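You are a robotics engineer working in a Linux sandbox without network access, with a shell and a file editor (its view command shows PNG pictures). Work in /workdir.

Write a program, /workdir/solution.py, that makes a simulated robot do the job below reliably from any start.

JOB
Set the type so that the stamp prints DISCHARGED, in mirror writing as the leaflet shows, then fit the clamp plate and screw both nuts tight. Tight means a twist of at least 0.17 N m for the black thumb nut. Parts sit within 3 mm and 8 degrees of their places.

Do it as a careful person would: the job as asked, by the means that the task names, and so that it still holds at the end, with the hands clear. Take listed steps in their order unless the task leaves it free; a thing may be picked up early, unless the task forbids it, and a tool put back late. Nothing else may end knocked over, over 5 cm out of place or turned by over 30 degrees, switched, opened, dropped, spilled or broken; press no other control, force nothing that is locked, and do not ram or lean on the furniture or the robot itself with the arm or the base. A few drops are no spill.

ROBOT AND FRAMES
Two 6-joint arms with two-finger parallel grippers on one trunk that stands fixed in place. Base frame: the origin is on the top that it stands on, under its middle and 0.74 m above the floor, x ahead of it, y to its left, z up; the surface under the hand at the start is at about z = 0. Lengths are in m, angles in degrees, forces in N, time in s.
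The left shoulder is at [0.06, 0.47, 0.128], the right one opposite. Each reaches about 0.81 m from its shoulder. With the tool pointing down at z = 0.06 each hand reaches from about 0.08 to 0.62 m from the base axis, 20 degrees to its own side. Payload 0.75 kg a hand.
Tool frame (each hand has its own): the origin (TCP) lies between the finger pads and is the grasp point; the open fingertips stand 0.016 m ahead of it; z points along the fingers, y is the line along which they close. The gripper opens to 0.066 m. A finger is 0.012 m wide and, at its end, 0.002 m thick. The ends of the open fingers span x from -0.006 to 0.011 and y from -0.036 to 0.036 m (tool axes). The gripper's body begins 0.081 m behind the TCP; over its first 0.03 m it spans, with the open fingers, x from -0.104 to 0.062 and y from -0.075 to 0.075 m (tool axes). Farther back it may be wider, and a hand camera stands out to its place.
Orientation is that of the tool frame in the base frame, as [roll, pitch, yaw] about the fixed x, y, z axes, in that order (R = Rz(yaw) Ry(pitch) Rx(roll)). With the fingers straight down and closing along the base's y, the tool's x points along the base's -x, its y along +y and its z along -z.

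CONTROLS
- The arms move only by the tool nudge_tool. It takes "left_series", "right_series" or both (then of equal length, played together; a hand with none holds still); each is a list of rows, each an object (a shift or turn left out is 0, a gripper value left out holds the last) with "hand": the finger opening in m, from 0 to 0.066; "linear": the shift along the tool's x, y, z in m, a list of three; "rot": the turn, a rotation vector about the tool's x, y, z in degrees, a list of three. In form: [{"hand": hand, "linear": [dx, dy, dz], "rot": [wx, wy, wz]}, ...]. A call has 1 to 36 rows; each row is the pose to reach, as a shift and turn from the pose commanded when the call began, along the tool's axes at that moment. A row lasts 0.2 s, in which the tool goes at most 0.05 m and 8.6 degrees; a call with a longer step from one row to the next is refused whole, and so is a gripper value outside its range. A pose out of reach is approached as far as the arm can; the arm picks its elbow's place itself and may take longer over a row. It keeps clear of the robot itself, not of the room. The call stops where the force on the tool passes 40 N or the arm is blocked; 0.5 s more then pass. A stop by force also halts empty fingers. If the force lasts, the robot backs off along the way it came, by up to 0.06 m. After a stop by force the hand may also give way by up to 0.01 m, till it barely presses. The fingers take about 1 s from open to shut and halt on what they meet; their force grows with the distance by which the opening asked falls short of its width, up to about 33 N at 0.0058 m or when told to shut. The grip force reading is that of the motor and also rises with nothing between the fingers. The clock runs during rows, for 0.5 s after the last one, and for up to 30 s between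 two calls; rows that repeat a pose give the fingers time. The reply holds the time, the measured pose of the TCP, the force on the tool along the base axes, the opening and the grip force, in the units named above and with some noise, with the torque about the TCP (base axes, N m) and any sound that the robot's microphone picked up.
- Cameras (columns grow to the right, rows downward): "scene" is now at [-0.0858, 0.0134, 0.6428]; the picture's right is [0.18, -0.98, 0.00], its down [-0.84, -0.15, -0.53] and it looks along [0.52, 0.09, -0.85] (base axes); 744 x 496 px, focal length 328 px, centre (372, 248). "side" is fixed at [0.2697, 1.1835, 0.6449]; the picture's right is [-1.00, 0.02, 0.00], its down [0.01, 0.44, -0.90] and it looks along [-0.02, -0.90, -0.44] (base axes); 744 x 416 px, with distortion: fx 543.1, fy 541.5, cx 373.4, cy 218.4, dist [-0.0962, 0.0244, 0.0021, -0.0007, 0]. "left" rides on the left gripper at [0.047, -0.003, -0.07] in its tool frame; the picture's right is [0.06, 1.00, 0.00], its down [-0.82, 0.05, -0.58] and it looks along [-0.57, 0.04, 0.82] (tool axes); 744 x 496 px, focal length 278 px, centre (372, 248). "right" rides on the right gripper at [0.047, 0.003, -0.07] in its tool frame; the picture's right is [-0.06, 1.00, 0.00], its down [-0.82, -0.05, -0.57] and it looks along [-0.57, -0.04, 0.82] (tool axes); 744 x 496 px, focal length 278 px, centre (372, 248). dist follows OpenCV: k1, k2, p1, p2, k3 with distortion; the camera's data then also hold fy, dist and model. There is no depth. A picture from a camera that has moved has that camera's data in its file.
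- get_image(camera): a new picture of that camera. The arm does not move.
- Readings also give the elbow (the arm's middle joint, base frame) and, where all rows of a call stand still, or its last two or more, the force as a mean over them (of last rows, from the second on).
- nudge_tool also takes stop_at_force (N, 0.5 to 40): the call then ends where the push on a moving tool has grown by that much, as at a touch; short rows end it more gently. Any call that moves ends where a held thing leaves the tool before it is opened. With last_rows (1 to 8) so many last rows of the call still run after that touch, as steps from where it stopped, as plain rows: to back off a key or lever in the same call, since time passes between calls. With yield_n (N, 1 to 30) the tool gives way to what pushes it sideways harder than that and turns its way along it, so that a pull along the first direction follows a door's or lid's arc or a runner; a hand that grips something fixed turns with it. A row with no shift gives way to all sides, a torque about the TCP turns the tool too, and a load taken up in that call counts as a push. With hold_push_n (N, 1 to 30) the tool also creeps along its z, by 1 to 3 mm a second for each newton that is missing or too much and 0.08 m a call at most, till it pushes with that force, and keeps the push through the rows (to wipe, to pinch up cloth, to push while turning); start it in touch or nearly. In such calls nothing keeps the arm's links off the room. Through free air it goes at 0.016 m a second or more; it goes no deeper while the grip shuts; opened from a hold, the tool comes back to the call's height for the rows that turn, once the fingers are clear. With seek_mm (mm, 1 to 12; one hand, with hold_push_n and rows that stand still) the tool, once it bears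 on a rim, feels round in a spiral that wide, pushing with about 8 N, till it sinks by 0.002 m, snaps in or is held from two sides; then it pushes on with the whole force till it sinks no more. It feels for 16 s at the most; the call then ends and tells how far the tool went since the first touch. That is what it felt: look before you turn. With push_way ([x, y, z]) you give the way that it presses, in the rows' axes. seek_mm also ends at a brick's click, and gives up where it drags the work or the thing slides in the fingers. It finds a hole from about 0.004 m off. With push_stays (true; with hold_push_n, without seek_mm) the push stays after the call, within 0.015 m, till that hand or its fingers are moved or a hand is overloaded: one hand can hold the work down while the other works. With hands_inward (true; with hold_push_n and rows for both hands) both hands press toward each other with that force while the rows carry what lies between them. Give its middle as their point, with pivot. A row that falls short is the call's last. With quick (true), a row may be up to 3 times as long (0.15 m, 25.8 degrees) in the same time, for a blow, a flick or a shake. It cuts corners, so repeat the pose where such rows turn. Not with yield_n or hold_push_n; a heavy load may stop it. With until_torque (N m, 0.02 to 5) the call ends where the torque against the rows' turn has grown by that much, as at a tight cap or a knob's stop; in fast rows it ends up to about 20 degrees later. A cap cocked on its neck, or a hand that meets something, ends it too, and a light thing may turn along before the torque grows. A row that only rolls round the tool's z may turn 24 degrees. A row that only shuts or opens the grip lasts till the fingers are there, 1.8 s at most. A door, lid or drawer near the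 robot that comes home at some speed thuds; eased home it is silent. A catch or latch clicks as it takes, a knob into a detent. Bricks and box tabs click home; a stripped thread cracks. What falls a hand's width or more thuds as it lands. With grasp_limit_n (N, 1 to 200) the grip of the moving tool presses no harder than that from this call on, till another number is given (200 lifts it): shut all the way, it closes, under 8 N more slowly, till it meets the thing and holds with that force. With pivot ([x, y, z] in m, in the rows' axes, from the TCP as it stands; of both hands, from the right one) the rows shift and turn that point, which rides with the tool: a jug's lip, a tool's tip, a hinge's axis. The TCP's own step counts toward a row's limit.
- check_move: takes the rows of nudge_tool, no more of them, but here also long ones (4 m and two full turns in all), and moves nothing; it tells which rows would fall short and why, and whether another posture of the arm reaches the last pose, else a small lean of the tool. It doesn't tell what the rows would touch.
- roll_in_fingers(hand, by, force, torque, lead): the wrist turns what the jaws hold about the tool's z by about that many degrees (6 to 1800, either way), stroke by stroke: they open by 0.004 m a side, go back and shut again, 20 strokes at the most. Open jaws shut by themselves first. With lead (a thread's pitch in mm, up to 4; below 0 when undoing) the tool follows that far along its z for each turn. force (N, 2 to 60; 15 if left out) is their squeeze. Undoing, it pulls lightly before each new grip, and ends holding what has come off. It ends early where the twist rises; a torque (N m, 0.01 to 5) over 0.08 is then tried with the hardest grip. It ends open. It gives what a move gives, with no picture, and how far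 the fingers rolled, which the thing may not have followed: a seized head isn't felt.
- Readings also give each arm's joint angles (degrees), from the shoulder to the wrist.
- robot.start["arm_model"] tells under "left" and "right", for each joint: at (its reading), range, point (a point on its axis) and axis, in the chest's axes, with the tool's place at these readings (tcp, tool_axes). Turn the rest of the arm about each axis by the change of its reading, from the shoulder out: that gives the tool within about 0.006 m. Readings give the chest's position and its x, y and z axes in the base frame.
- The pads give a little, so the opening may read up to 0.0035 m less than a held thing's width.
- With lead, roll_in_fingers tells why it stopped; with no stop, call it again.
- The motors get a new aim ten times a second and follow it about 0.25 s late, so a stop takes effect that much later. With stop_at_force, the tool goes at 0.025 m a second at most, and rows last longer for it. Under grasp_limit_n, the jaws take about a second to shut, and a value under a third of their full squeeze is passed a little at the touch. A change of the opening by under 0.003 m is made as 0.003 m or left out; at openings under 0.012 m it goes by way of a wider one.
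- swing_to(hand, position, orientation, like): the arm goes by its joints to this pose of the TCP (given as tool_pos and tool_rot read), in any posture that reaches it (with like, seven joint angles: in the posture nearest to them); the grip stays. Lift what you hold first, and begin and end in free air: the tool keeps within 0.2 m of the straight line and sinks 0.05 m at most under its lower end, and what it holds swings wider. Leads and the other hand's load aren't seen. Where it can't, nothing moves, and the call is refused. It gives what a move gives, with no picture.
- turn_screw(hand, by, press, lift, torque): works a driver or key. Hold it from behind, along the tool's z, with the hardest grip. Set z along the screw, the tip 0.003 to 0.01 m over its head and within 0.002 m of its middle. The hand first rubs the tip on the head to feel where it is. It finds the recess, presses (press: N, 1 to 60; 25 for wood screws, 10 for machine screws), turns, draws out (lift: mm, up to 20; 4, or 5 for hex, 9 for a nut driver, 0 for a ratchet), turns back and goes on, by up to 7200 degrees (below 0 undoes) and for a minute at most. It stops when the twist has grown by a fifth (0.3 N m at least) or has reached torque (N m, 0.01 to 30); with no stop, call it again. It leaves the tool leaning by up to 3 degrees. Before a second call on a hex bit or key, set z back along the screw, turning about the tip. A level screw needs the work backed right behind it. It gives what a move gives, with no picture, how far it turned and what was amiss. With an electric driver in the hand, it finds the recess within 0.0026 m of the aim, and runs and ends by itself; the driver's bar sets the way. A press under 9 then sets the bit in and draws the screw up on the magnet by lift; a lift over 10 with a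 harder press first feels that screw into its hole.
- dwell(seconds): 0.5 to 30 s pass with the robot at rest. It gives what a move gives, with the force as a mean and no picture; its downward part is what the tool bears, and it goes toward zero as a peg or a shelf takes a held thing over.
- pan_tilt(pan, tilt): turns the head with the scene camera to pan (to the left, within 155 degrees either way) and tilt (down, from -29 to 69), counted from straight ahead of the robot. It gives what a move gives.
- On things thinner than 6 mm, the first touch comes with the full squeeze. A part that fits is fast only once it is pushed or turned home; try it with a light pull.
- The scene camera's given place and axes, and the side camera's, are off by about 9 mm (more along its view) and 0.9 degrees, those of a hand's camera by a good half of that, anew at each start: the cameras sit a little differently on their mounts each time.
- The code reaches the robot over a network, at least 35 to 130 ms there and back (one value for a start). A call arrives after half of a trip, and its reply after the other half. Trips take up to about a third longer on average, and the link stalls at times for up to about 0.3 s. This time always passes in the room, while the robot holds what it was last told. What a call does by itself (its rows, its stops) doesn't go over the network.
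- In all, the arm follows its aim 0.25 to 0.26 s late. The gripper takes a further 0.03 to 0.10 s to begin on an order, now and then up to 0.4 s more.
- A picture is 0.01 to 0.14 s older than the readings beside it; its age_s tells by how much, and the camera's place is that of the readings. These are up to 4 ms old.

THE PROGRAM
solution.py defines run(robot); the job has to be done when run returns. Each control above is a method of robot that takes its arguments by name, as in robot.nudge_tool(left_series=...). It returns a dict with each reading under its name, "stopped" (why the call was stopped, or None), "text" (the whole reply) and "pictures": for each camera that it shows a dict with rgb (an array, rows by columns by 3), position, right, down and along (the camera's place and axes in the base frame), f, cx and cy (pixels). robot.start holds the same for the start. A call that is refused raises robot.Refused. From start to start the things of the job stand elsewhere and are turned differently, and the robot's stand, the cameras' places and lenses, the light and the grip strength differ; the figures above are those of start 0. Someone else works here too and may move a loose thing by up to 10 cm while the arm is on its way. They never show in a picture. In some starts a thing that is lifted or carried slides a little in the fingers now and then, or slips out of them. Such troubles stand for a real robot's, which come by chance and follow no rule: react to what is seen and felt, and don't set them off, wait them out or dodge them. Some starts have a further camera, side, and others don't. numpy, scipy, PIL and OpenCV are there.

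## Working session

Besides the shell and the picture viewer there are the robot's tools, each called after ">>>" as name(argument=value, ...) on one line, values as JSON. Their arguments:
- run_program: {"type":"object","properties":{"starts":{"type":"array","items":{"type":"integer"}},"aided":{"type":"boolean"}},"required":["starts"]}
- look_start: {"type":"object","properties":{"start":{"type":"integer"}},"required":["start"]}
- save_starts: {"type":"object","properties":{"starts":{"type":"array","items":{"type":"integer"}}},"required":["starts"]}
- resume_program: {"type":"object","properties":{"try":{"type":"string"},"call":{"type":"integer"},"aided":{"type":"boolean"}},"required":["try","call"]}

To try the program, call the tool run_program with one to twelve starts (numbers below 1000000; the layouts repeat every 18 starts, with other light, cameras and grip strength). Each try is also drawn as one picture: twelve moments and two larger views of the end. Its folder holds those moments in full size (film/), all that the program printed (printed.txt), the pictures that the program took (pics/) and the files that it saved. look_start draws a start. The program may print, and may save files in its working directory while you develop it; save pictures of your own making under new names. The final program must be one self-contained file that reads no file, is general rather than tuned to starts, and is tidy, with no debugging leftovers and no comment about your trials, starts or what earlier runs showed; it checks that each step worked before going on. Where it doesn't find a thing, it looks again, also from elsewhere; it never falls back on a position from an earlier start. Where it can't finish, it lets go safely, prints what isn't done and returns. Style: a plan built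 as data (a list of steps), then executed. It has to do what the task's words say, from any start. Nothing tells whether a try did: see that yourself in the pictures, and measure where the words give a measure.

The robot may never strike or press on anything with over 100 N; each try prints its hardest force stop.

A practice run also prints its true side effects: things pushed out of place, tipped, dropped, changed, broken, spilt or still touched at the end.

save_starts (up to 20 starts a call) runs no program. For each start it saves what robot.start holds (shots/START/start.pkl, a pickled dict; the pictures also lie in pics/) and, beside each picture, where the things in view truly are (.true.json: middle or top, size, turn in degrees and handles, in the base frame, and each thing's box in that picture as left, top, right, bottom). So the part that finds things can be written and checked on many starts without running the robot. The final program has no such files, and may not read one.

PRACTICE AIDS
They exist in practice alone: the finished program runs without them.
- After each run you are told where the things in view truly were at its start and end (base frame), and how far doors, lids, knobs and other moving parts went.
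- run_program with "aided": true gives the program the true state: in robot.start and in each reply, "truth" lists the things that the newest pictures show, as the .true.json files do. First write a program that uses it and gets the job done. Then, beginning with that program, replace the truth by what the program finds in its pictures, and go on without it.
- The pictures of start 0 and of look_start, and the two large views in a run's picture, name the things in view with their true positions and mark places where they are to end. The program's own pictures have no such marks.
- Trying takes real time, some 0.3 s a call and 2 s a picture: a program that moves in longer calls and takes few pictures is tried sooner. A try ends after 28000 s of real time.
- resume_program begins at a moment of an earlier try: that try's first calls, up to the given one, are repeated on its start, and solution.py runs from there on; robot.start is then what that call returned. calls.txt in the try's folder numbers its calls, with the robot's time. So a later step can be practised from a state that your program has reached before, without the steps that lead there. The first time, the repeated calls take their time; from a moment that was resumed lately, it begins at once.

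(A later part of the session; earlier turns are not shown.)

```bash
cd /workdir; cat parts/d_find.py parts/e_grips.py
```

```text
# ---------------------------------------------------------------- finding the loose parts

def arc(u, v, wide, high, start, end):
    angles = np.radians(np.linspace(start, end, 18))
    return list(zip(u + wide * np.cos(angles), v + high * np.sin(angles)))


# The strokes of the raised letters as (y, x) in a slug's frame: its origin under the foot, x to the letter's top.
STROKES = {
    "A": [[(-3.6, -5.6), (0, 5.6), (3.6, -5.6)], [(-2.3, -2.2), (2.3, -2.2)]],
    "C": [arc(0, 0, 3.6, 5.6, 42, 318)],
    "D": [[(-3.6, -5.6), (-3.6, 5.6), *arc(-0.5, 0, 4.1, 5.6, 90, -90), (-3.6, -5.6)]],
    "E": [[(3.6, 5.6), (-3.6, 5.6), (-3.6, -5.6), (3.6, -5.6)], [(-3.6, 0), (2.2, 0)]],
    "G": [[*arc(0, 0, 3.6, 5.6, 42, 352), (0.5, -0.8)]],
    "H": [[(-3.6, -5.6), (-3.6, 5.6)], [(3.6, -5.6), (3.6, 5.6)], [(-3.6, 0), (3.6, 0)]],
    "I": [[(0, -5.6), (0, 5.6)], [(-2.2, 5.6), (2.2, 5.6)], [(-2.2, -5.6), (2.2, -5.6)]],
    "N": [[(-3.6, -5.6), (-3.6, 5.6), (3.6, -5.6), (3.6, 5.6)]],
    "R": [[(-3.6, -5.6), (-3.6, 5.6), *arc(0.4, 2.6, 3.2, 3, 90, -90), (-3.6, -0.4)], [(0, -0.4), (3.6, -5.6)]],
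    "S": [[*arc(0, 2.8, 3.6, 2.8, 20, 270), *arc(0, -2.8, 3.6, 2.8, 90, -160)]],
    "T": [[(-3.6, 5.6), (3.6, 5.6)], [(0, 5.6), (0, -5.6)]],
}
SYMMETRIC = "HINS"
LETTER_Z = 29.0

SLUG = Solid([box((-11, 11), (-5.5, 5.5), (0, 8)), box((-8, 8), (-5.5, 5.5), (8, 27.5))], step=1.5)
NUT_WIDTH, NUT_HEIGHT, NUT_BOSS = 24.0, 12.5, 3.5
NUT = Solid([box((-x, x), (-y, y), (NUT_BOSS, NUT_HEIGHT), 0) for x, y, *_ in ring(0, 0, 0, 12.1, 24)[1:6]]
            + [box((-x, x), (-y, y), (0, NUT_BOSS), 0) for x, y, *_ in ring(0, 0, 0, 7.9)[1:3]],
            [ring(0, 0, NUT_HEIGHT, 12.2, 40), ring(0, 0, NUT_BOSS, 12.2, 40), ring(0, 0, 0, 8, 28),
             ring(0, 0, NUT_HEIGHT, 3.6)])
PLATE = Solid([box((s * 9, s * 19), (-68.5, 68.5), (0, 5)) for s in (1, -1)]
              + [box((-19, 19), (s * 68.5, s * 110), (0, 5)) for s in (1, -1)],
              [ring(0, s * STUD_Y, 5, 3.3) for s in (1, -1)])
SOLIDS = {"slug": SLUG, "nut": NUT, "plate": PLATE}
HOLDER_HULL = np.array(list(itertools.product((-19, 19), (-112, 112), (60, 80))))

# The poses in which a part that is not upright rests on level ground.
ON_SIDE, ON_EDGE = shift(z=5.5) @ turn(x=90) @ shift(z=-14), shift(z=10) @ turn(y=98.7) @ shift(z=-14)
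ON_RIM, UPSIDE_DOWN = shift(z=12.2) @ turn(x=90) @ shift(z=-8), shift(z=NUT_HEIGHT) @ turn(x=180)
RESTS = {"slug": [rest @ turn(z=spin) for rest in (ON_SIDE, ON_EDGE) for spin in (0, 180)],
         "nut": [ON_RIM @ turn(z=spin) for spin in range(0, 360, 45)]}
PLATE_HOME = shift(110, 0, 18)
# The levels on which parts are looked for, each with its ranges in x and y.
GROUNDS = [(BOARD_TOP, (-145, 185), (-360, 360)), (0, (-240, 290), (-520, 520)), (23, (70, 150), (-130, 130)),
           (SLOT_FLOOR, (-40, 40), (-130, 130)), (SLOT_RIM, (-40, 40), (-100, 100))]


def lettered_slug(letter):
    """A slug's solid with the edges of its raised letter."""
    middle = np.vstack([line((a[1], a[0], 0), (b[1], b[0], 0), int(4 * norm(np.subtract(a, b))) + 1)
                        for stroke in STROKES[letter] for a, b in zip(stroke, stroke[1:])
                        if norm(np.subtract(a, b)) > 0.01])
    aside = np.c_[np.cross(middle[::5, 3:], (0, 0, 1)), 0 * middle[::5, 3:]]
    outline = np.vstack([middle[::5] + aside, middle[::5] - aside])
    outline = outline[norm(outline[:, None, :3] - middle[:, :3], axis=2).min(1) > 0.9]
    core = [box((x - 0.65, x + 0.65), (y - 0.65, y + 0.65), (27.5, 30), 0) for x, y in middle[::4, :2]]
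    return Solid([*SLUG.boxes, *core], [outline + (0, 0, z, 0, 0, 0) for z in (27.6, 30)], step=1.5)


class Part:
    """A loose part where it was last seen."""

    def __init__(self, kind, pose, letter=None):
        self.kind, self.pose, self.letter, self.solid = kind, pose, letter, SOLIDS[kind]
        self.score, self.fitted = 0.0, False

    def at(self, pose):
        return Part(self.kind, pose, self.letter)

    @property
    def corners(self):
        return apply(self.pose, [c for b in self.solid.boxes for c in itertools.product(b[0:6:3], b[1:6:3], b[2:6:3])])

    @property
    def middle(self):
        return apply(self.pose, (0, 0, self.solid.boxes[:, 5].max() / 2))

    @property
    def upright(self):
        return lean(self.pose) < 20

    @property
    def level(self):
        """This part without its lean."""
        pose = turn(z=heading(self.pose))
        return self.at(shift(*self.middle - self.at(pose).middle) @ pose)


def on_board(x, y, margin=0.0):
    return BOARD_X[0] + margin < x < BOARD_X[1] - margin and abs(y) < BOARD_Y - margin


def can_rest(x, y, ground):
    """Whether a part's middle can be at this place with a ground of this height under it."""
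    if ground > 60:
        return abs(x) < 18 and (abs(y) < 78 if ground > SLOT_FLOOR else abs(y) < 112)
    if ground:
        return on_board(x, y, -4)
    return not on_board(x, y, -2) and not (x > 175 and abs(y) < 190)


def redness(view):
    red, green, blue = np.moveaxis(cv2.GaussianBlur(view.rgb.astype(np.float32), (0, 0), 0.5), 2, 0)
    return np.maximum((red - green - 1.5 * abs(green - blue)) / (red + 25), 0)


def top_view(views, x, y, z, scale):
    """The level z within the ranges x and y as seen from straight above, pieced together from the nearest views."""
    size = np.round(scale * np.r_[np.ptp(x), np.ptp(y)]).astype(int)
    xs, ys = ((np.arange(n) - (n - 1) / 2) / scale for n in size)
    xs, ys = np.float32(np.mean(x) + xs), np.float32(np.mean(y) - ys)
    to_board = np.array([[1 / scale, 0, xs[0]], [0, -1 / scale, ys[0]], [0, 0, z], [0, 0, 1]])
    total, weights = np.zeros((size[1], size[0], 4), np.float32), np.zeros(size[::-1], np.float32)
    for view in views:
        if view.layers is None:
            view.layers = np.dstack([view.rgb.astype(np.float32), redness(view)])
        usable = np.pad(view.free[1:-1, 1:-1], 1)
        if z < 60:
            cv2.fillConvexPoly(usable, cv2.convexHull(view.project(HOLDER_HULL).astype(np.int32)), 0)
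        lens = np.c_[view.focal * np.eye(3, 2), np.r_[(view.size - 1) / 2, 1]]
        warp = lens @ inv(view.pose)[:3] @ to_board
        layers, weight = (cv2.warpPerspective(a, warp, size, flags=cv2.INTER_LINEAR | cv2.WARP_INVERSE_MAP)
                          for a in (view.layers, np.minimum(cv2.distanceTransform(usable, cv2.DIST_L2, 3), 12)))
        eye = np.float32(view.pose[:3, 3])
        nearness = 4e4 / ((xs - eye[0]) ** 2 + (ys[:, None] - eye[1]) ** 2 + (eye[2] - np.float32(z)) ** 2)
        ahead = warp[2, 0] * np.arange(size[0]) + warp[2, 1] * np.arange(size[1])[:, None] + warp[2, 2] > 0
        weight *= weight * nearness ** 4 * ahead
        total += layers * weight[..., None]
        weights += weight
    total /= weights[..., None] + 1e-9
    top = View(total[..., :3], 1e4 * scale, shift(np.mean(x), np.mean(y), z + 1e4) @ turn(x=180))
    top.free = cv2.erode(np.uint8(weights > 0.01), np.ones((5, 5)))
    top.layers = total
    return top


def summits(values, radius, least, count):
    """The pixels of the highest local maxima."""
    rows, columns = np.nonzero((values >= cv2.dilate(values, np.ones((2 * radius + 1,) * 2))) & (values > least))
    return np.c_[columns, rows][np.argsort(-values[rows, columns])[:count]]


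def letter_template(letter, yaw):
    """A letter from above on 40 x 40 pixels of half a millimetre, with zero mean and unit norm."""
    canvas = np.zeros((160, 160), np.float32)
    for stroke in STROKES[letter]:
        points = np.array(stroke)[:, ::-1] @ turn(z=yaw)[:2, :2].T * (8, -8) + 79.5
        cv2.polylines(canvas, [np.round(points * 16).astype(np.int32)], False, 1, 17, shift=4)
    canvas = cv2.GaussianBlur(canvas, (0, 0), 4).reshape(40, 4, 40, 4).mean((1, 3)).ravel()
    return (canvas - canvas.mean()) / norm(canvas - canvas.mean())


READINGS = [(letter, yaw) for letter in STROKES for yaw in range(0, 180 if letter in SYMMETRIC else 360, 6)]
TEMPLATES = np.array([letter_template(*reading) for reading in READINGS])


def read_letter(views, x, y, z, reach=4):
    """The letter near this point: the slug's pose, the letter, how well it fits and its lead over other readings."""
    span = np.array([-10 - reach, 10 + reach])
    red = top_view(views, x + span, y + span, z, 2).layers[..., 3]
    windows = np.lib.stride_tricks.sliding_window_view(red, (40, 40))
    windows = windows.reshape(-1, 1600) - windows.mean((2, 3)).reshape(-1, 1)
    matches = windows @ TEMPLATES.T / np.sqrt((windows ** 2).sum(1, keepdims=True) + 0.1)
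    window, best = np.unravel_index(matches.argmax(), matches.shape)
    letter, yaw = READINGS[best]
    rivals = [k for k, (other, turned) in enumerate(READINGS)
              if other != letter or abs(wrap(turned - yaw, 180 if letter in SYMMETRIC else 360)) > 40]
    row, column = divmod(window, 4 * reach + 1)
    pose = shift(x + column / 2 - reach, y - row / 2 + reach, z - LETTER_Z) @ turn(z=yaw)
    return pose, letter, matches.max(), matches.max() - matches[:, rivals].max()


def best_views(views, point, count):
    """The nearest views that show the surroundings of a point."""
    if len(views) == 1:
        return views
    around = point + np.array([(0, 0, 0), (10, 0, 0), (-10, 0, 0), (0, 10, 0), (0, -10, 0)])
    showing = [view for view in views if view.shows(view.project(around)).sum() >= 4
               and not hidden(BOARD.boxes, view.pose[:3, 3], around[:1])[0]]
    return sorted(showing, key=lambda view: norm(view.pose[:3, 3] - point))[:count]


def fit_resting(part, views, mm=2.0, degrees=6.0, stages=((5, 2), (3, 1), (3, 0.6)), count=3):
    """Refines the pose of a part that rests on something level."""
    carry = adjoint(inv(part.pose) @ shift(*part.middle))
    covariance = carry @ spread((mm, mm, 0.5), (0.7, 0.7, degrees)) @ carry.T
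    sightings = [(part.solid, view) for view in best_views(views, part.middle, count)]
    part.pose, part.score, _ = fit(sightings, part.pose, covariance, stages)
    return part


def upright_slug(views, x, y, ground, reach=4):
    pose, letter, match, lead = read_letter(views, x, y, ground + LETTER_Z, reach)
    if match < 0.78:
        return None
    slug = fit_resting(Part("slug", pose, letter if lead > 0.035 else None), views, 0.7, 3, ((3, 1), (3, 0.6)))
    slug.score += match - 0.6
    return slug if slug.score > 0.55 else None


def outline_matches(top, solid, rest, yaws):
    """For each pixel of a top view: how well a solid's outline fits there at best, and at which yaw."""
    maps = np.pad(top.edge_map(1.3), ((0, 0), (25, 25), (25, 25)))
    (width, height), middle = top.size, top.pose[:2, 3]
    best, turned = np.full((height, width), -1, np.float32), np.zeros((height, width), np.float32)
    blank = View(np.zeros((51, 51, 3)), top.focal, top.pose)
    for yaw in yaws:
        _, pixels, normals = blank.edges(solid, shift(*middle) @ turn(z=yaw) @ rest)
        directions = np.round(np.arctan2(normals[:, 1], normals[:, 0]) / np.pi * 8).astype(int) % 8
        total = np.zeros_like(best)
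        for direction, (u, v) in zip(directions, np.round(pixels).astype(int)):
            total += maps[direction, v:v + height, u:u + width]
        total /= len(pixels)
        turned[total > best] = yaw
        best = np.maximum(best, total)
    return best, turned


def red_tip(slug, views):
    """How much redder a lying slug is at its letter's end than at its foot."""
    ends = [apply(slug.pose, list(itertools.product(range(-6, 7), (-4, -2, 0, 2, 4), (z, z + 1)))) for z in (28.5, -2)]
    differences = [0.0]
    for view in best_views(views, slug.middle, 6):
        pixels = [np.clip(view.project(end) + 0.5, 0, view.size - 1).astype(int) for end in ends]
        letter, foot = (np.percentile(view.layers[p[:, 1], p[:, 0], 3], 85) for p in pixels)
        differences.append(letter - foot)
    return max(differences) + min(differences)


def resting_parts(views, ground, kind, rest, height):
    """The parts that rest on one ground in one way, found by their outline at this height."""
    level, x, y = ground
    top = top_view(views, x, y, level + height, 1)
    flips = (0, 180) if kind == "slug" else (0,)
    matches, turned = outline_matches(top, SOLIDS[kind], rest, range(0, 360, 10) if kind == "slug" else [0])
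    places = [(top.on_level(p, level + height)[:2], turned[p[1], p[0]]) for p in summits(matches, 6, 0.1, 400)]
    for (place, yaw), flip in itertools.product([p for p in places if can_rest(*p[0], level)][:25], flips):
        part = fit_resting(Part(kind, shift(*place, level) @ turn(z=yaw + flip) @ rest), views)
        if kind == "slug" and part.score > 0.3:
            red = red_tip(part, views)
            like_fixture = level > 20 or min(norm(place - pocket) for pocket in POCKETS) < 14
            part.score += np.clip(red, -0.15, 0.1) - like_fixture * (0.25 if red < 0.12 else 0.12)
        if kind == "slug" and part.score > 0.5:
            yield part
        if kind == "nut" and part.score > 0.45:
            flipped = fit_resting(part.at(part.pose @ UPSIDE_DOWN), views)
            part.pose = flipped.pose if flipped.score > part.score - 0.08 else part.pose
            yield part


def find_parts(views, known=()):
    """All slugs and nuts that the views show, other than the known ones."""
    found = []
    for ground in GROUNDS:
        level, x, y = ground
        top = top_view(views, x, y, level + LETTER_Z, 1)
        strokes = cv2.morphologyEx(top.layers[..., 3], cv2.MORPH_TOPHAT, np.ones((6, 6)))
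        places = [top.on_level(pixel, level + LETTER_Z)[:2]
                  for pixel in summits(cv2.GaussianBlur(strokes, (0, 0), 4.5), 7, 0.012, 60)]
        found += [upright_slug(views, *place, level) for place in places if can_rest(*place, level)]
        for rest in (("slug", ON_SIDE, 11), ("slug", ON_EDGE, 18), ("nut", np.eye(4), NUT_HEIGHT)):
            found += resting_parts(views, ground, *rest)
    parts = list(known)
    for part in sorted(filter(None, found), key=lambda part: -part.score):
        gaps = [(part.middle - other.middle) * (1, 1, 0.3) for other in parts if other.kind != "plate"]
        if all(norm(gap) > (11 if part.letter and abs(gap[2]) < 1 else 16) for gap in gaps):
            parts.append(part)
    return parts[len(known):]


def nut_seat(sign):
    return shift(0, sign * STUD_Y, PLATE_TOP)


def nuts_on_studs(views):
    """The nuts that are on a stud, however far down."""
    for sign in (1, -1):
        nuts = [fit_resting(Part("nut", shift(z=z) @ nut_seat(sign)), views, 0.7) for z in (0, 2, 4, 6, 8)]
        nut = max(nuts, key=lambda nut: nut.score)
        if nut.score > 0.35:
            nut.fitted = True
            yield nut


def brass(rgb):
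    """How surely each pixel is brass, from 0 to 1. Glare counts neither way."""
    red, green, blue = np.moveaxis(rgb, 2, 0)
    return np.clip(((green - blue) / (red + 12) - 0.33) / 0.12, ColourSearch.EVEN * (green > 245), 1)


def black(rgb):
    """How surely each pixel belongs to something small and black, from 0 to 1."""
    around = cv2.morphologyEx(rgb.max(2), cv2.MORPH_CLOSE, np.ones((41, 41)))
    return np.clip((0.55 - rgb.max(2) / (around + 10)) / 0.15, 0, 1)


class ColourSearch:
    """Finds a part however it lies: points on it have its colour in all views, points round it have not."""
    EVEN = 0.23

    def __init__(self, kind, views, colour, inside, outside):
        self.kind, self.views, self.chance = kind, views, np.random.default_rng(0)
        self.probes = np.float32(inside + outside)
        self.weights = np.r_[np.ones(len(inside)), np.full(len(outside), -0.6)] / len(inside) / max(len(views), 1)
        self.maps = [(colour(cv2.GaussianBlur(np.float32(view.rgb), (0, 0), 0.7)) - self.EVEN)
                     * np.pad(view.free[1:-1, 1:-1], 1) for view in views]

    def merits(self, poses):
        total = np.zeros(len(poses))
        for view, colour in zip(self.views, self.maps):
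            to_camera = np.float32(inv(view.pose) @ poses)
            local = self.probes @ to_camera[:, :3, :3].transpose(0, 2, 1) + to_camera[:, None, :3, 3]
            pixels = np.clip(view.pixels(local) + 0.5, 0, view.size - 1).astype(int)
            total += colour[pixels[..., 1], pixels[..., 0]] @ self.weights
        return total

    def best(self, poses):
        return poses[np.argsort(-self.merits(poses))[:15]]

    def climb(self, poses, mm, degrees):
        """The best pose near these, by ever smaller jolts."""
        for scale in np.geomspace(1, 0.1, 12):
            twists = self.chance.normal(0, scale, (60, 6)) * np.sqrt(np.diag(spread(mm, degrees)))
            jolts = [np.eye(4), *map(exp6, twists * (self.chance.random((60, 6)) < 0.6))]
            poses = self.best((poses[:, None] @ jolts).reshape(-1, 4, 4))
        return poses[0]

    def choose(self, guesses, degrees):
        """The part at the guess that its edges bear out best, or None."""
        parts = [Part(self.kind, guess) for guess in guesses]
        for part in parts:
            sightings = [(part.solid, view) for view in best_views(self.views, part.middle, 6)]
            part.pose, part.score, _ = fit(sightings, part.pose, spread(3, degrees))
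        scores = np.array([part.score for part in parts])
        totals = (scores + self.merits(np.array([part.pose for part in parts]))) * (scores > 0.38)
        return parts[totals.argmax()] if totals.max() > 0.7 else None


def levelled(part, views, within):
    """The part fitted as resting upright, if it leans by less than this."""
    if part is None or lean(part.pose) > within:
        return part
    return fit_resting(part.level, views, degrees=2, count=5)


def find_plate(views):
    """The clamp plate, or None."""
    def points(xs, ys):
        return list(itertools.product(xs, ys, (2.5,)))

    search = ColourSearch("plate", views, brass,
                          points((-15, 15), range(-105, 106, 21)) + points((0,), (-107, -86, -74, 74, 86, 107)),
                          points((-24, 24), range(-100, 101, 25)) + points((-12, 0, 12), (-115, 115))
                          + points((0,), range(-60, 61, 24)))
    moves = shifts(np.arange(-200, 241, 10), np.arange(-400, 401, 20), (12, 35, 60, 80, 100))
    rough = search.best(np.vstack([search.best(moves @ turn(z=yaw)) for yaw in range(0, 180, 10)]))
    poses = [search.climb(rough @ turn(y=roll), 8, (3, 12, 3)) for roll in (0, -35, 35, -70, 70)]
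    poses = [pose if pose[2, 2] > 0 else pose @ shift(z=5) @ turn(y=180) for pose in poses]
    return levelled(search.choose([*poses, PLATE_HOME], (1.5, 8, 1.5)), views, 7)


def find_stray_nut(views, known):
    """A further nut that stands on its rim, leans or lies beside a stud, or None."""
    def points(radius, heights):
        return [(x, y, z) for z in heights for x, y, *_ in ring(0, 0, 0, radius, 8)]

    views = [view.without(part for part in known if part.kind == "nut") for view in views]
    search = ColourSearch("nut", views, black, points(10.5, (5, 11)), points(16, (8,)) + points(11.5, (-1, 16)))
    ground = shifts(np.arange(-200, 241, 5), np.arange(-450, 451, 5), 12)
    zones = [ground[(abs(ground[:, :2, 3]) > (30, 120)).any(1)],
             *(shifts(np.arange(-15, 16, 5), s * np.arange(80, 116, 5), PLATE_TOP) for s in (1, -1))]
    tilts = [shift(z=8) @ turn(x, y) @ shift(z=-8) for x, y in ((0, 0), (180, 0), (90, 0), (-90, 0), (0, 90), (0, -90))]
    poses = [search.climb(rough @ tilt, 4, 20) for rough in map(search.best, zones) for tilt in tilts]
    beside_type = [pose for pose in poses if pose[2, 3] < 60 or abs(apply(pose, (0, 0, 8))[1]) > 76]
    return levelled(search.choose(beside_type, (8, 8, 0.1)), views, 20)


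# ---------------------------------------------------------------- room for the gripper, and ways to hold a part

def grid(x, y, z, step):
    return list(itertools.product(*(np.linspace(*r, int(np.ptp(r) / step) + 2 - (r[0] == r[1])) for r in (x, y, z))))


FINGER_POINTS = np.array([p for d in (0, 4, 8, 13, 19, 26, 34, 42) for p in
                          grid((-1.2 - 0.364 * d, 8.6 + 0.2 * d), (0, 1.7 + 0.444 * d), (FINGER_TIP - d,) * 2, 7)]
                         + grid((-22, 18), (10, 42), (-60, -30), 14))
BODY_POINTS = np.array(grid((-35, 35), (-75, 75), (-90, -62), 16) + grid((-104, -50), (-25, 25), (-130, -86), 20)
                       + grid((40, 55), (-11, 11), (-90, -74), 20) + grid((-35, 35), (-35, 35), (-235, -115), 36))
FIXTURES = np.array([box(BOARD_X, (-BOARD_Y, BOARD_Y), (-20, BOARD_TOP)), box((-999, 999), (-999, 999), (-50, 0)),
                     box((-21, 21), (-112, 112), (0, SLOT_FLOOR)), box((-16, 16), (-70, 70), (0, SLOT_RIM))]
                    + [box((x - 14.6, x + 14.6), (y - 9.1, y + 9.1), (0, 13)) for x, y in POCKETS]
                    + [b for s in (1, -1) for b in (box((-30, 30), (s * 73, s * 117), (0, 64)),
                                                    box((-5, 5), (s * 93, s * 103), (0, STUD_TOP)),
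                                                    box((83, 137), (s * 54, s * 66), (0, 18)),
                                                    box((106, 114), (s * 186, s * 194), (0, 18)))]
                    + [box((163 + 0.68 * z, 370), (-213, 213), (0, z + 13)) for z in range(0, 270, 13)])
FINGER_ENDS = [(-1.2, 0, FINGER_TIP), (8.6, 0, FINGER_TIP)]
PINCH = shift(z=9)
# Grips across the plate: how far from its middle, and the tool's pitch. With no room for them, an end is taken.
PLATE_GRIPS = [(0, 0), (0, -15), (0, 15), (19, 0), (-19, 0), (0, -28), (0, 28), (19, -28), (-19, 28)]


def distances(points, boxes):
    """Each point's signed distance from the nearest box."""
    outside = np.maximum(boxes[:, :3] - points[:, None], points[:, None] - boxes[:, 3:6])
    return (norm(np.maximum(outside, 0), axis=2) + np.minimum(outside.max(2), 0)).min(1)


def clearance(tool, opening, parts):
    """The room that is left round the gripper beyond a margin that grows with the distance from its tips."""
    fingers = FINGER_POINTS + (0, opening / 2, 0)
    local = np.vstack([fingers, fingers * (1, -1, 1), BODY_POINTS])
    points = apply(tool, local)
    near = (FIXTURES[:, :3] < points.max(0) + 15).all(1) & (FIXTURES[:, 3:6] > points.min(0) - 15).all(1)
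    near[1] = True
    room = distances(points, FIXTURES[near])
    for part in parts:
        if part.kind == "plate" or norm(part.middle - tool[:3, 3]) < 220:
            boxes = part.solid.boxes + (0, 0, 0, 0, 0, 2.5 * (part.kind == "slug"), 0)
            room = np.minimum(room, distances(apply(inv(part.pose), points), boxes))
    return (room - 1 - 0.04 * (FINGER_TIP - local[:, 2])).min()


class Grip:
    """An arm's hold on a part: the part's pose in the tool frame, and the part's axis along which the jaws close."""

    def __init__(self, arm, part, tool, axis, width, play):
        self.arm, self.part, self.axis, self.width, self.opening = arm, part, axis, width, width + play
        self.held = inv(tool) @ part.pose
        self.pinched = apply(inv(self.held), PINCH[:3, 3])

    def tool_for(self, pose):
        return pose @ inv(self.held)

    def close_on(self, pose):
        """Takes a part's pose in the tool frame and squares and centres it as the closing jaws do."""
        axis = pose[:3, self.axis] * np.sign(pose[1, self.axis])
        middle = apply(pose, self.pinched)
        square = exp6(np.r_[0, 0, 0, np.cross(axis, (0, 1, 0)) * (self.part.kind != "nut")])
        self.held = shift(*middle * (1, 0, 1)) @ square @ shift(*-middle) @ pose

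    def measure(self, solid, views, guess, along, down, tip):
        """The held pose near a guess, by views in the tool frame, and its score. The jaws leave three ways free."""
        carry = adjoint(inv(guess) @ PINCH)
        covariance = carry @ spread((along, 0.15, down), (0.4, tip, 0.3)) @ carry.T
        return fit([(solid, view) for view in views], guess, covariance, FINE)[:2]


def holds(part, pitches, skew):
    """Tool poses on a part, the plainest first, each with the closing axis, the width and the play of the jaws.

    Jaws that come at a slug askew need more play, and turn it square as they close.
    """
    def down_to(tool, z):
        return shift(z=z - apply(tool, FINGER_ENDS)[:, 2].min()) @ tool

    ground = part.corners[:, 2].min()
    if part.kind == "plate":
        poses = [part.pose, part.level.pose][:1 + part.upright]
        for pose, height, (aside, pitch), flip in itertools.product(poses, (-3, 0.8), PLATE_GRIPS, (0, 180)):
            tool = turn(z=flip) @ hanging(0, aside, 2.5, -90, pitch) @ shift(-3.5, 0, -9)
            yield pose @ down_to(tool, height), 0, 38, 10
        for pitch, end, flip in itertools.product((0, -15, 15, -28, 28), (89.25, -89.25), (0, 180)):
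            yield part.pose @ down_to(hanging(0, end, 2.5, flip, pitch) @ shift(-3.5, 0, -9), 0.5), 1, 41.5, 10
    elif part.kind == "nut":
        flat = abs(part.pose[2, 2]) > 0.94
        yaws = range(0, 360, 20) if flat else heading(part.pose, 2) + np.array([0, 180])
        for pitch, play, yaw in itertools.product(pitches, (10, 6), yaws):
            tool = hanging(*apply(part.pose, (0, 0, 8)), yaw, pitch) @ shift(-3 * bool(pitch), 0, -12)
            yield down_to(tool, ground + (3.5 if part.upright else 2)) if flat else tool, 0, NUT_WIDTH, play
    else:
        for pitch, play, (axis, width), flip in itertools.product(pitches, (10, 6), enumerate((16, 11, 30)), (0, 180)):
            if abs(part.pose[2, axis]) > 0.4:
                continue
            for height in (24.25,) if part.upright else ((19, 23, 15), (19, 23, 15, 10), (15,))[axis]:
                tool = hanging(*apply(part.pose, (0, 0, height)), heading(part.pose, axis) - 90 + flip + skew, pitch)
                tool = tool @ shift(-0.3 if part.upright and abs(pitch) < 25 else -3, 0, -9)
                tool = max(tool, down_to(tool, ground + 2), key=lambda pose: pose[2, 3])
                _, across, along = apply(inv(part.pose) @ tool, FINGER_POINTS).T
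                if axis or along[abs(across) < 6.5].min(initial=99) > 9.8:
                    yield tool, axis, width, play + 0.4 * abs(skew)


def free_spots(parts, near, giver, takers):
    """Places on the board and the table with room to put a part, which one arm reaches and one of some others."""
    places = itertools.product(range(-175, 240, 15), range(-405, 406, 15))
    spots = np.array([(x, y, BOARD_TOP * on_board(x, y) + 0.5) for x, y in places
                      if on_board(x, y, 20) or not on_board(x, y, -40)])
    room = np.minimum(distances(spots, FIXTURES[2:4]) - 25, distances(spots, FIXTURES[4:]))
    for part in parts:
        room = np.minimum(room, distances(apply(inv(part.pose), spots), part.solid.boxes) - 14)
    ranges = [norm((spots - arm.shoulder)[:, :2], axis=1) for arm in (giver, *takers)]
    stretch = np.maximum(ranges[0], np.min(ranges[1:], 0))
    from_post = norm(apply(inv(giver.base), spots)[:, :2], axis=1)
    costs = (0.5 * norm((spots - near)[:, :2], axis=1) - 6 * np.minimum(room, 35) + 120 * (spots[:, 2] < 5)
             + 2 * np.maximum(stretch - 480, 0))
    usable = (room > 19) & (stretch < 590) & (np.min(ranges, 0) > 230) & (from_post > 120)
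    return [spots[k] - (0, 0, 0.5) for k in np.argsort(costs) if usable[k]]
```

```bash
cd /workdir; sed -n 1,300p parts/f_job.py
```

```text
# ---------------------------------------------------------------- the job

PLAIN_PITCHES = (0, -10, 10, -20, 20, -30, 30, -42, 42)
SETTING_PITCHES = (0, -10, 10, -20, 15)
RAISING_PITCHES = (33, -52, -46, 38, -56, 28)
# What a grip has to make do with, in order: the least room round it, and how many degrees askew it is.
CONCESSIONS = ((0.3, 0), (-1.5, 0), (0.3, 20), (0.3, -20), (-1.5, 38), (-1.5, -38), (-4, 0), (-4, 28), (-4, -28))
SECOND_TRIES = ((0, 0), (0, 0), (0, 0.7), (0, -0.7), (0, 0), (0.8, 0), (-0.8, 0))
NUT_OPENING = NUT_WIDTH + 10
# Strokes on a nut: squeeze in N, degrees in all and in a row, and the torque in N m that ends them.
RUNNING, TIGHTENING, PROVING = (12, 300, 8.4, 0.06), (200, 36, 2, 0.3), (200, 18, 1, 0.2)


def slot_pose(index):
    return shift(0, (index - 4.5) * SLOT_PITCH, SLOT_FLOOR)


def round_nut(sign):
    """The tool pose in which the fingers take the nut on a stud, however far down it is."""
    return hanging(0, sign * STUD_Y, PLATE_TOP + 3.8 + FINGER_TIP)


def homes(plate):
    """The plate's two poses on its supports, the nearer one first."""
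    return sorted((PLATE_HOME, PLATE_HOME @ turn(z=180)), key=lambda pose: apart(pose, plate.pose))


def same_letter(pose, letter):
    """The slug poses that print the same as this one."""
    return [pose, pose @ turn(z=180)] if letter in SYMMETRIC else [pose]


class Job:
    def __init__(self, robot):
        self.robot = robot
        self.arms = {side: Arm(robot, side) for side in SIDES}
        self.parking, self.away = {}, None
        self.parts, self.grip, self.missed_grips = [], None, []
        self.surveys, self.type_read = 0, False

    # getting to know the arms and the table

    def clear_view(self):
        """Parks both arms beside the board and finds it with the scene camera."""
        for side, sign in zip(SIDES, (1, -1)):
            arm = self.arms[side]
            arm.synchronise()
            arm.move(arm.base @ hanging(300, 470 * sign, 280), opening=66)
            self.parking[side] = arm.q
        for pan, tilt in ((0, 58), (12, 50), (-12, 64)):
            self.robot.pan_tilt(pan=pan, tilt=tilt)
            board, score = board_in_scene(self.robot.get_image(camera="scene")["pictures"]["scene"])
            if score > 0.45:
                for arm in self.arms.values():
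                    arm.base = arm.base_prior = inv(shift(*board[:2, 3]) @ turn(z=heading(board)))
                return
        raise Failed("the board is not to be seen")

    def calibrate(self, side):
        """Finds the arm's joint offsets and its camera's mount from pictures of the board and the fingers."""
        arm, sign, views = self.use(self.arms[side]), 1 if side == "left" else -1, []
        arm.sightings = []
        for x, y, z, yaw, pitch in ((20, 220, 200, 0, 0), (0, 120, 210, -45, 10), (0, 200, 220, -95, 0),
                                    (-30, 180, 180, 40, -12), (40, 170, 190, -60, -10)):
            poses = [hanging(x, sign * (y + out), z, sign * yaw, pitch) for out in range(0, 200, 25)]
            pose = next((pose for pose in poses if arm.solve(pose) is not None), None)
            if pose is not None:
                arm.travel(pose, opening=66)
                views.append(arm.snap())
        if len(views) < 3 or not arm.see_fingers(views):
            raise Failed(f"the {side} camera does not show its fingers")
        for view in views:
            arm.place(view, lost=True)
        if len(arm.sightings) < 3:
            raise Failed(f"the {side} camera does not show the board")

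    def use(self, arm):
        """Parks the other arm."""
        if self.away not in (None, arm):
            self.park()
        self.away = arm
        return arm

    def park(self):
        if self.away:
            self.away.travel(self.away.tool_at(self.parking[self.away.side]))
        self.away = None

    def look(self, arm):
        if self.grip:
            self.grip.part.pose = arm.tool @ self.grip.held
        return arm.place(arm.snap(), self.parts)

    def look_down(self, x, y, z, yaws):
        """A picture whose clear upper part shows this place, taken by the nearer arm that reaches it."""
        for arm in sorted(self.arms.values(), key=lambda arm: norm(arm.shoulder[:2] - (x, y))):
            for out, yaw, pitch in itertools.product(range(0, 200, 20), yaws, (0, -15)):
                pose = hanging(x + out, y, z, yaw * np.sign(arm.shoulder[1]), pitch)
                if norm((pose[:3, 3] - arm.shoulder)[:2]) < 210:
                    continue
                if arm.solve(pose) is not None and clearance(pose, 66, self.parts) > 5:
                    self.use(arm).travel(pose, opening=66)
                    return [self.look(arm)]
                if out > 0 and norm((pose[:3, 3] - arm.shoulder)[:2]) > 300:
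                    break
        return []

    def survey(self):
        """Looks over the board and the table, from other places each time. Gives whether the board is in its place."""
        x, y, yaw = ((10, 0, -90), (-45, 30, -75), (70, -25, -100))[self.surveys % 3]
        outermost = 455 if self.surveys else 385
        strips = range(-outermost, outermost + 1, 70)[::1 if self.away is self.arms["right"] else -1]
        self.surveys += 1
        self.parts = [part for part in self.parts if part.fitted]
        views = [view for strip in strips for view in self.look_down(x, strip + y, 150, (yaw, yaw + 25))]
        plate_on = any(part.kind == "plate" for part in self.parts)
        if plate_on:
            self.parts = [part for part in self.parts if part.kind != "nut"] + list(nuts_on_studs(views))
        self.parts += find_parts(views, self.parts)
        if not plate_on:
            self.parts += filter(None, [find_plate(views)])
        elif sum(part.kind == "nut" for part in self.parts) < 2:
            self.parts += filter(None, [find_stray_nut(views, self.parts)])
        return np.median([view.score for view in views]) > 0.55

    # planning

    def others(self, part):
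        return [other for other in self.parts if other is not part]

    def grips(self, part, others, pitches, least, suits=lambda grip: True, skew=0):
        """The grips on a part that an arm reaches and that leave the least room asked for."""
        arms = sorted(self.arms.values(), key=lambda arm: abs(norm((arm.shoulder - part.middle)[:2]) - 300))
        for tool, *jaws in holds(part, pitches, skew):
            if any(apart(tool, missed) < 7 for missed in self.missed_grips):
                continue
            grips = [grip for grip in (Grip(arm, part, tool, *jaws) for arm in arms) if suits(grip)]
            if grips and clearance(tool, grips[0].opening, others) > least:
                yield from (grip for grip in grips if grip.arm.reaches(tool))

    def deliveries(self, part, others, targets, least=0.0):
        """The grips that take the part straight to one of the target poses, each with that pose."""
        def target_for(grip):
            for target in targets:
                tool = grip.tool_for(target)
                if (grip.axis and target[2, 3] > 60) or (part.kind == "slug" and tool[1, 0] < 0.5):
                    continue
                if grip.arm.reaches(tool) and (part.kind != "nut" or abs(grip.arm.joints_for(tool)[5]) < 0.6):
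                    return target
            return None

        if part.upright or part.kind == "plate":
            pitches = SETTING_PITCHES if part.kind == "slug" else (0,)
            for grip in self.grips(part, others, pitches, least, lambda grip: target_for(grip) is not None):
                yield grip, target_for(grip)

    def delivery(self, part, targets, least):
        """The first delivery that the robot allows, or None."""
        return next(((grip, target) for grip, target in self.deliveries(part, self.others(part), targets, least)
                     if self.allowed(grip, part.pose) and self.allowed(grip, target)), None)

    def spot_for(self, grip, rest, useful, takers, patience=150):
        """A pose, resting in this way, in which the grip can leave its part and from which the job goes on."""
        others = self.others(grip.part)
        spots = free_spots(others, grip.part.middle, grip.arm, takers)
        for spot, yaw in itertools.product(spots[:20] + spots[20::1 + len(spots) // patience], range(0, 360, 30)):
            pose = shift(*spot) @ turn(z=yaw) @ rest
            tool = grip.tool_for(pose)
            if (grip.arm.reaches(tool) and clearance(tool, grip.opening, others) > 0.2 and useful(pose)
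                    and self.allowed(grip, pose)):
                return pose
        return None

    def detour(self, part, targets, least, skew):
        """A grip that brings the part nearer to a delivery, with the pose to leave it in, or None."""
        others, takers = self.others(part), self.arms.values()

        def delivers(pose):
            return not targets or next(self.deliveries(part.at(pose), others, targets, 1.0), None) is not None

        def tippings(lying, rest, room):
            def suits(grip):
                return grip.axis < 2 and clearance(grip.tool_for(shift(-500) @ rest), grip.width + 10, []) > 0

            return self.grips(lying, others, RAISING_PITCHES, room, suits)

        plain = self.grips(part, others, PLAIN_PITCHES, least, skew=skew)
        if part.kind == "plate":
            return self.delivery(part, homes(part)[:1], least) if apart(part.pose, homes(part)[0]) > 6 else None
        if part.upright:
            if targets:
                takers = {grip.arm for grip, _ in self.deliveries(part.at(targets[0]), [], targets, -np.inf)}
            choices = [(plain, np.eye(4), delivers)]
        elif lean(part.pose) > 140:
            choices = [(tippings(part, rest, least), rest, lambda pose: True) for rest in RESTS[part.kind]]
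        else:
            rest = max(RESTS[part.kind], key=lambda rest: rest[2, :3] @ part.pose[2, :3])
            choices = [(tippings(part, np.eye(4), least), np.eye(4), lambda pose: True),
                       (plain, rest, lambda pose: next(tippings(part.at(pose), np.eye(4), 0.5), None) is not None)]
        for grips, rest, useful in choices:
            for grip in itertools.islice((grip for grip in grips if self.allowed(grip, part.pose)), 6 if takers else 0):
                pose = self.spot_for(grip, rest, useful, takers)
                if pose is not None:
                    return grip, pose
        return None

    def allowed(self, grip, pose):
        """Whether the robot would bring the grip to where it has its part in this pose."""
        tool = grip.tool_for(pose)
        return self.use(grip.arm).allows(shift(z=55) @ tool, tool)

    def fetch(self, part, targets):
        """Gets the part into a grip that can bring it to one of the targets, moving it first if need be."""
        for _ in range(6):
            for least, skew in CONCESSIONS:
                direct = self.delivery(part, targets, least)
                grip, pose = direct or self.detour(part, targets, least, skew) or (None, None)
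                if grip:
                    self.take(grip)
                    if direct:
                        return pose
                    self.put_down(pose)
                    break
            else:
                break
            if not targets and part.upright:
                return None
        self.missed_grips = []
        raise Failed(f"there is no way to take a {part.kind}")

    # handling

    def see_resting(self, part, views):
        """Checks that the part is where it was, and measures it again."""
        seen = fit_resting(part.at(part.pose), views, stages=((8, 3), (5, 2), (3, 1), (3, 0.6)))
        if seen.score < 0.28 or norm(seen.middle - part.middle) > 6:
            raise Failed(f"a {part.kind} is not where it was")
        part.pose, part.score = seen.pose, seen.score

    def take(self, grip):
        arm, part, views = self.use(grip.arm), grip.part, []
        up = np.array([0, 0, 1])
        if part.kind == "plate":
            up = np.cross(grip.tool_for(part.pose)[:3, 1], part.pose[:3, 1 - grip.axis])
            up *= np.sign(up[2])
        arm.travel(shift(*55 * up) @ grip.tool_for(part.pose), opening=grip.opening)
        arm.synchronise()
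        for height in (55, 22):
            if views:
                arm.move(shift(*height * up) @ grip.tool_for(part.pose))
            views.append(self.look(arm))
            self.see_resting(part, views)
        place = arm.tool @ inv(views[-1].tool) @ part.pose
        tool = grip.tool_for(place)
        arm.settle(shift(*22 * up) @ tool, mm=(0.8, 1.0, 2.0), degrees=1.5, tries=4)
        self.missed_grips.append(grip.tool_for(part.pose))
        if arm.lower(tool, step=4) > 5:
            raise Failed(f"the fingers do not get down round a {part.kind}")
        if not arm.adrift:
            arm.settle(tool, mm=(1.0, 1.5, 1.3), degrees=2.0, tries=2)
        if not -3.5 < arm.grip(0) - grip.width < 1.5:
            raise Failed(f"the jaws did not close on a {part.kind}")
        self.missed_grips.pop()
        grip.close_on(inv(arm.tool) @ place)
        self.grip = grip
        arm.move(shift(z=35) @ tool, step=8)
        view = arm.between_jaws(self.look_at_held())
        guess = scan(part.solid, view, grip.held, shifts(np.arange(-2.4, 2.5, 0.3), 0, 0), 1.0)[1]
        grip.held, part.score = grip.measure(part.solid, [view], guess, 1.5, 0.5, 1.0)

    def look_at_held(self):
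        if abs(self.grip.arm.opening - self.grip.width) > 4:
            raise Failed(f"a {self.grip.part.kind} has slipped out of the fingers")
        return self.look(self.grip.arm)

    def still_held(self, view):
        """Whether the view shows the part in the fingers about as it was last measured."""
        grip = self.grip
        held, score = grip.measure(grip.part.solid, [grip.arm.between_jaws(view)], grip.held, 0.4, 0.3, 0.6)
        corners = np.clip(grip.part.at(grip.held).corners, -115, 115)
        moved = norm(apply(held @ inv(grip.held), corners) - corners, axis=1).max()
        if score < (0.17 if grip.part.kind == "nut" else 0.25) or moved > 1.2:
            return False
        grip.held, grip.part.score = held, score
        return True

    def study_held(self):
        """Measures a part that has slid in the fingers, against plain ground and in changing light."""
        grip, arm, part = self.grip, self.grip.arm, self.grip.part
        sign, views = np.sign(arm.shoulder[1]), []
        for yaw, pitch in ((-90, 0), (-50, 15), (-10, -10)):
            poses = [hanging(0, sign * y, 175, sign * yaw, pitch) for y in range(180, 400, 25)]
            arm.travel(min(poses, key=lambda pose: arm.solve(pose) is None))
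            views.append(arm.between_jaws(self.look_at_held()))
        solid = lettered_slug(part.letter) if part.letter else part.solid
        slides = shifts(np.arange(-8, 8.1, 0.5), 0, np.arange(-5, 12.1, 0.5))
        tips = [PINCH @ turn(y=tip) @ inv(PINCH) for tip in ((0,) if part.kind == "nut" else range(-36, 37, 3))]
        guesses = [(grip.held, 0.03)]
```

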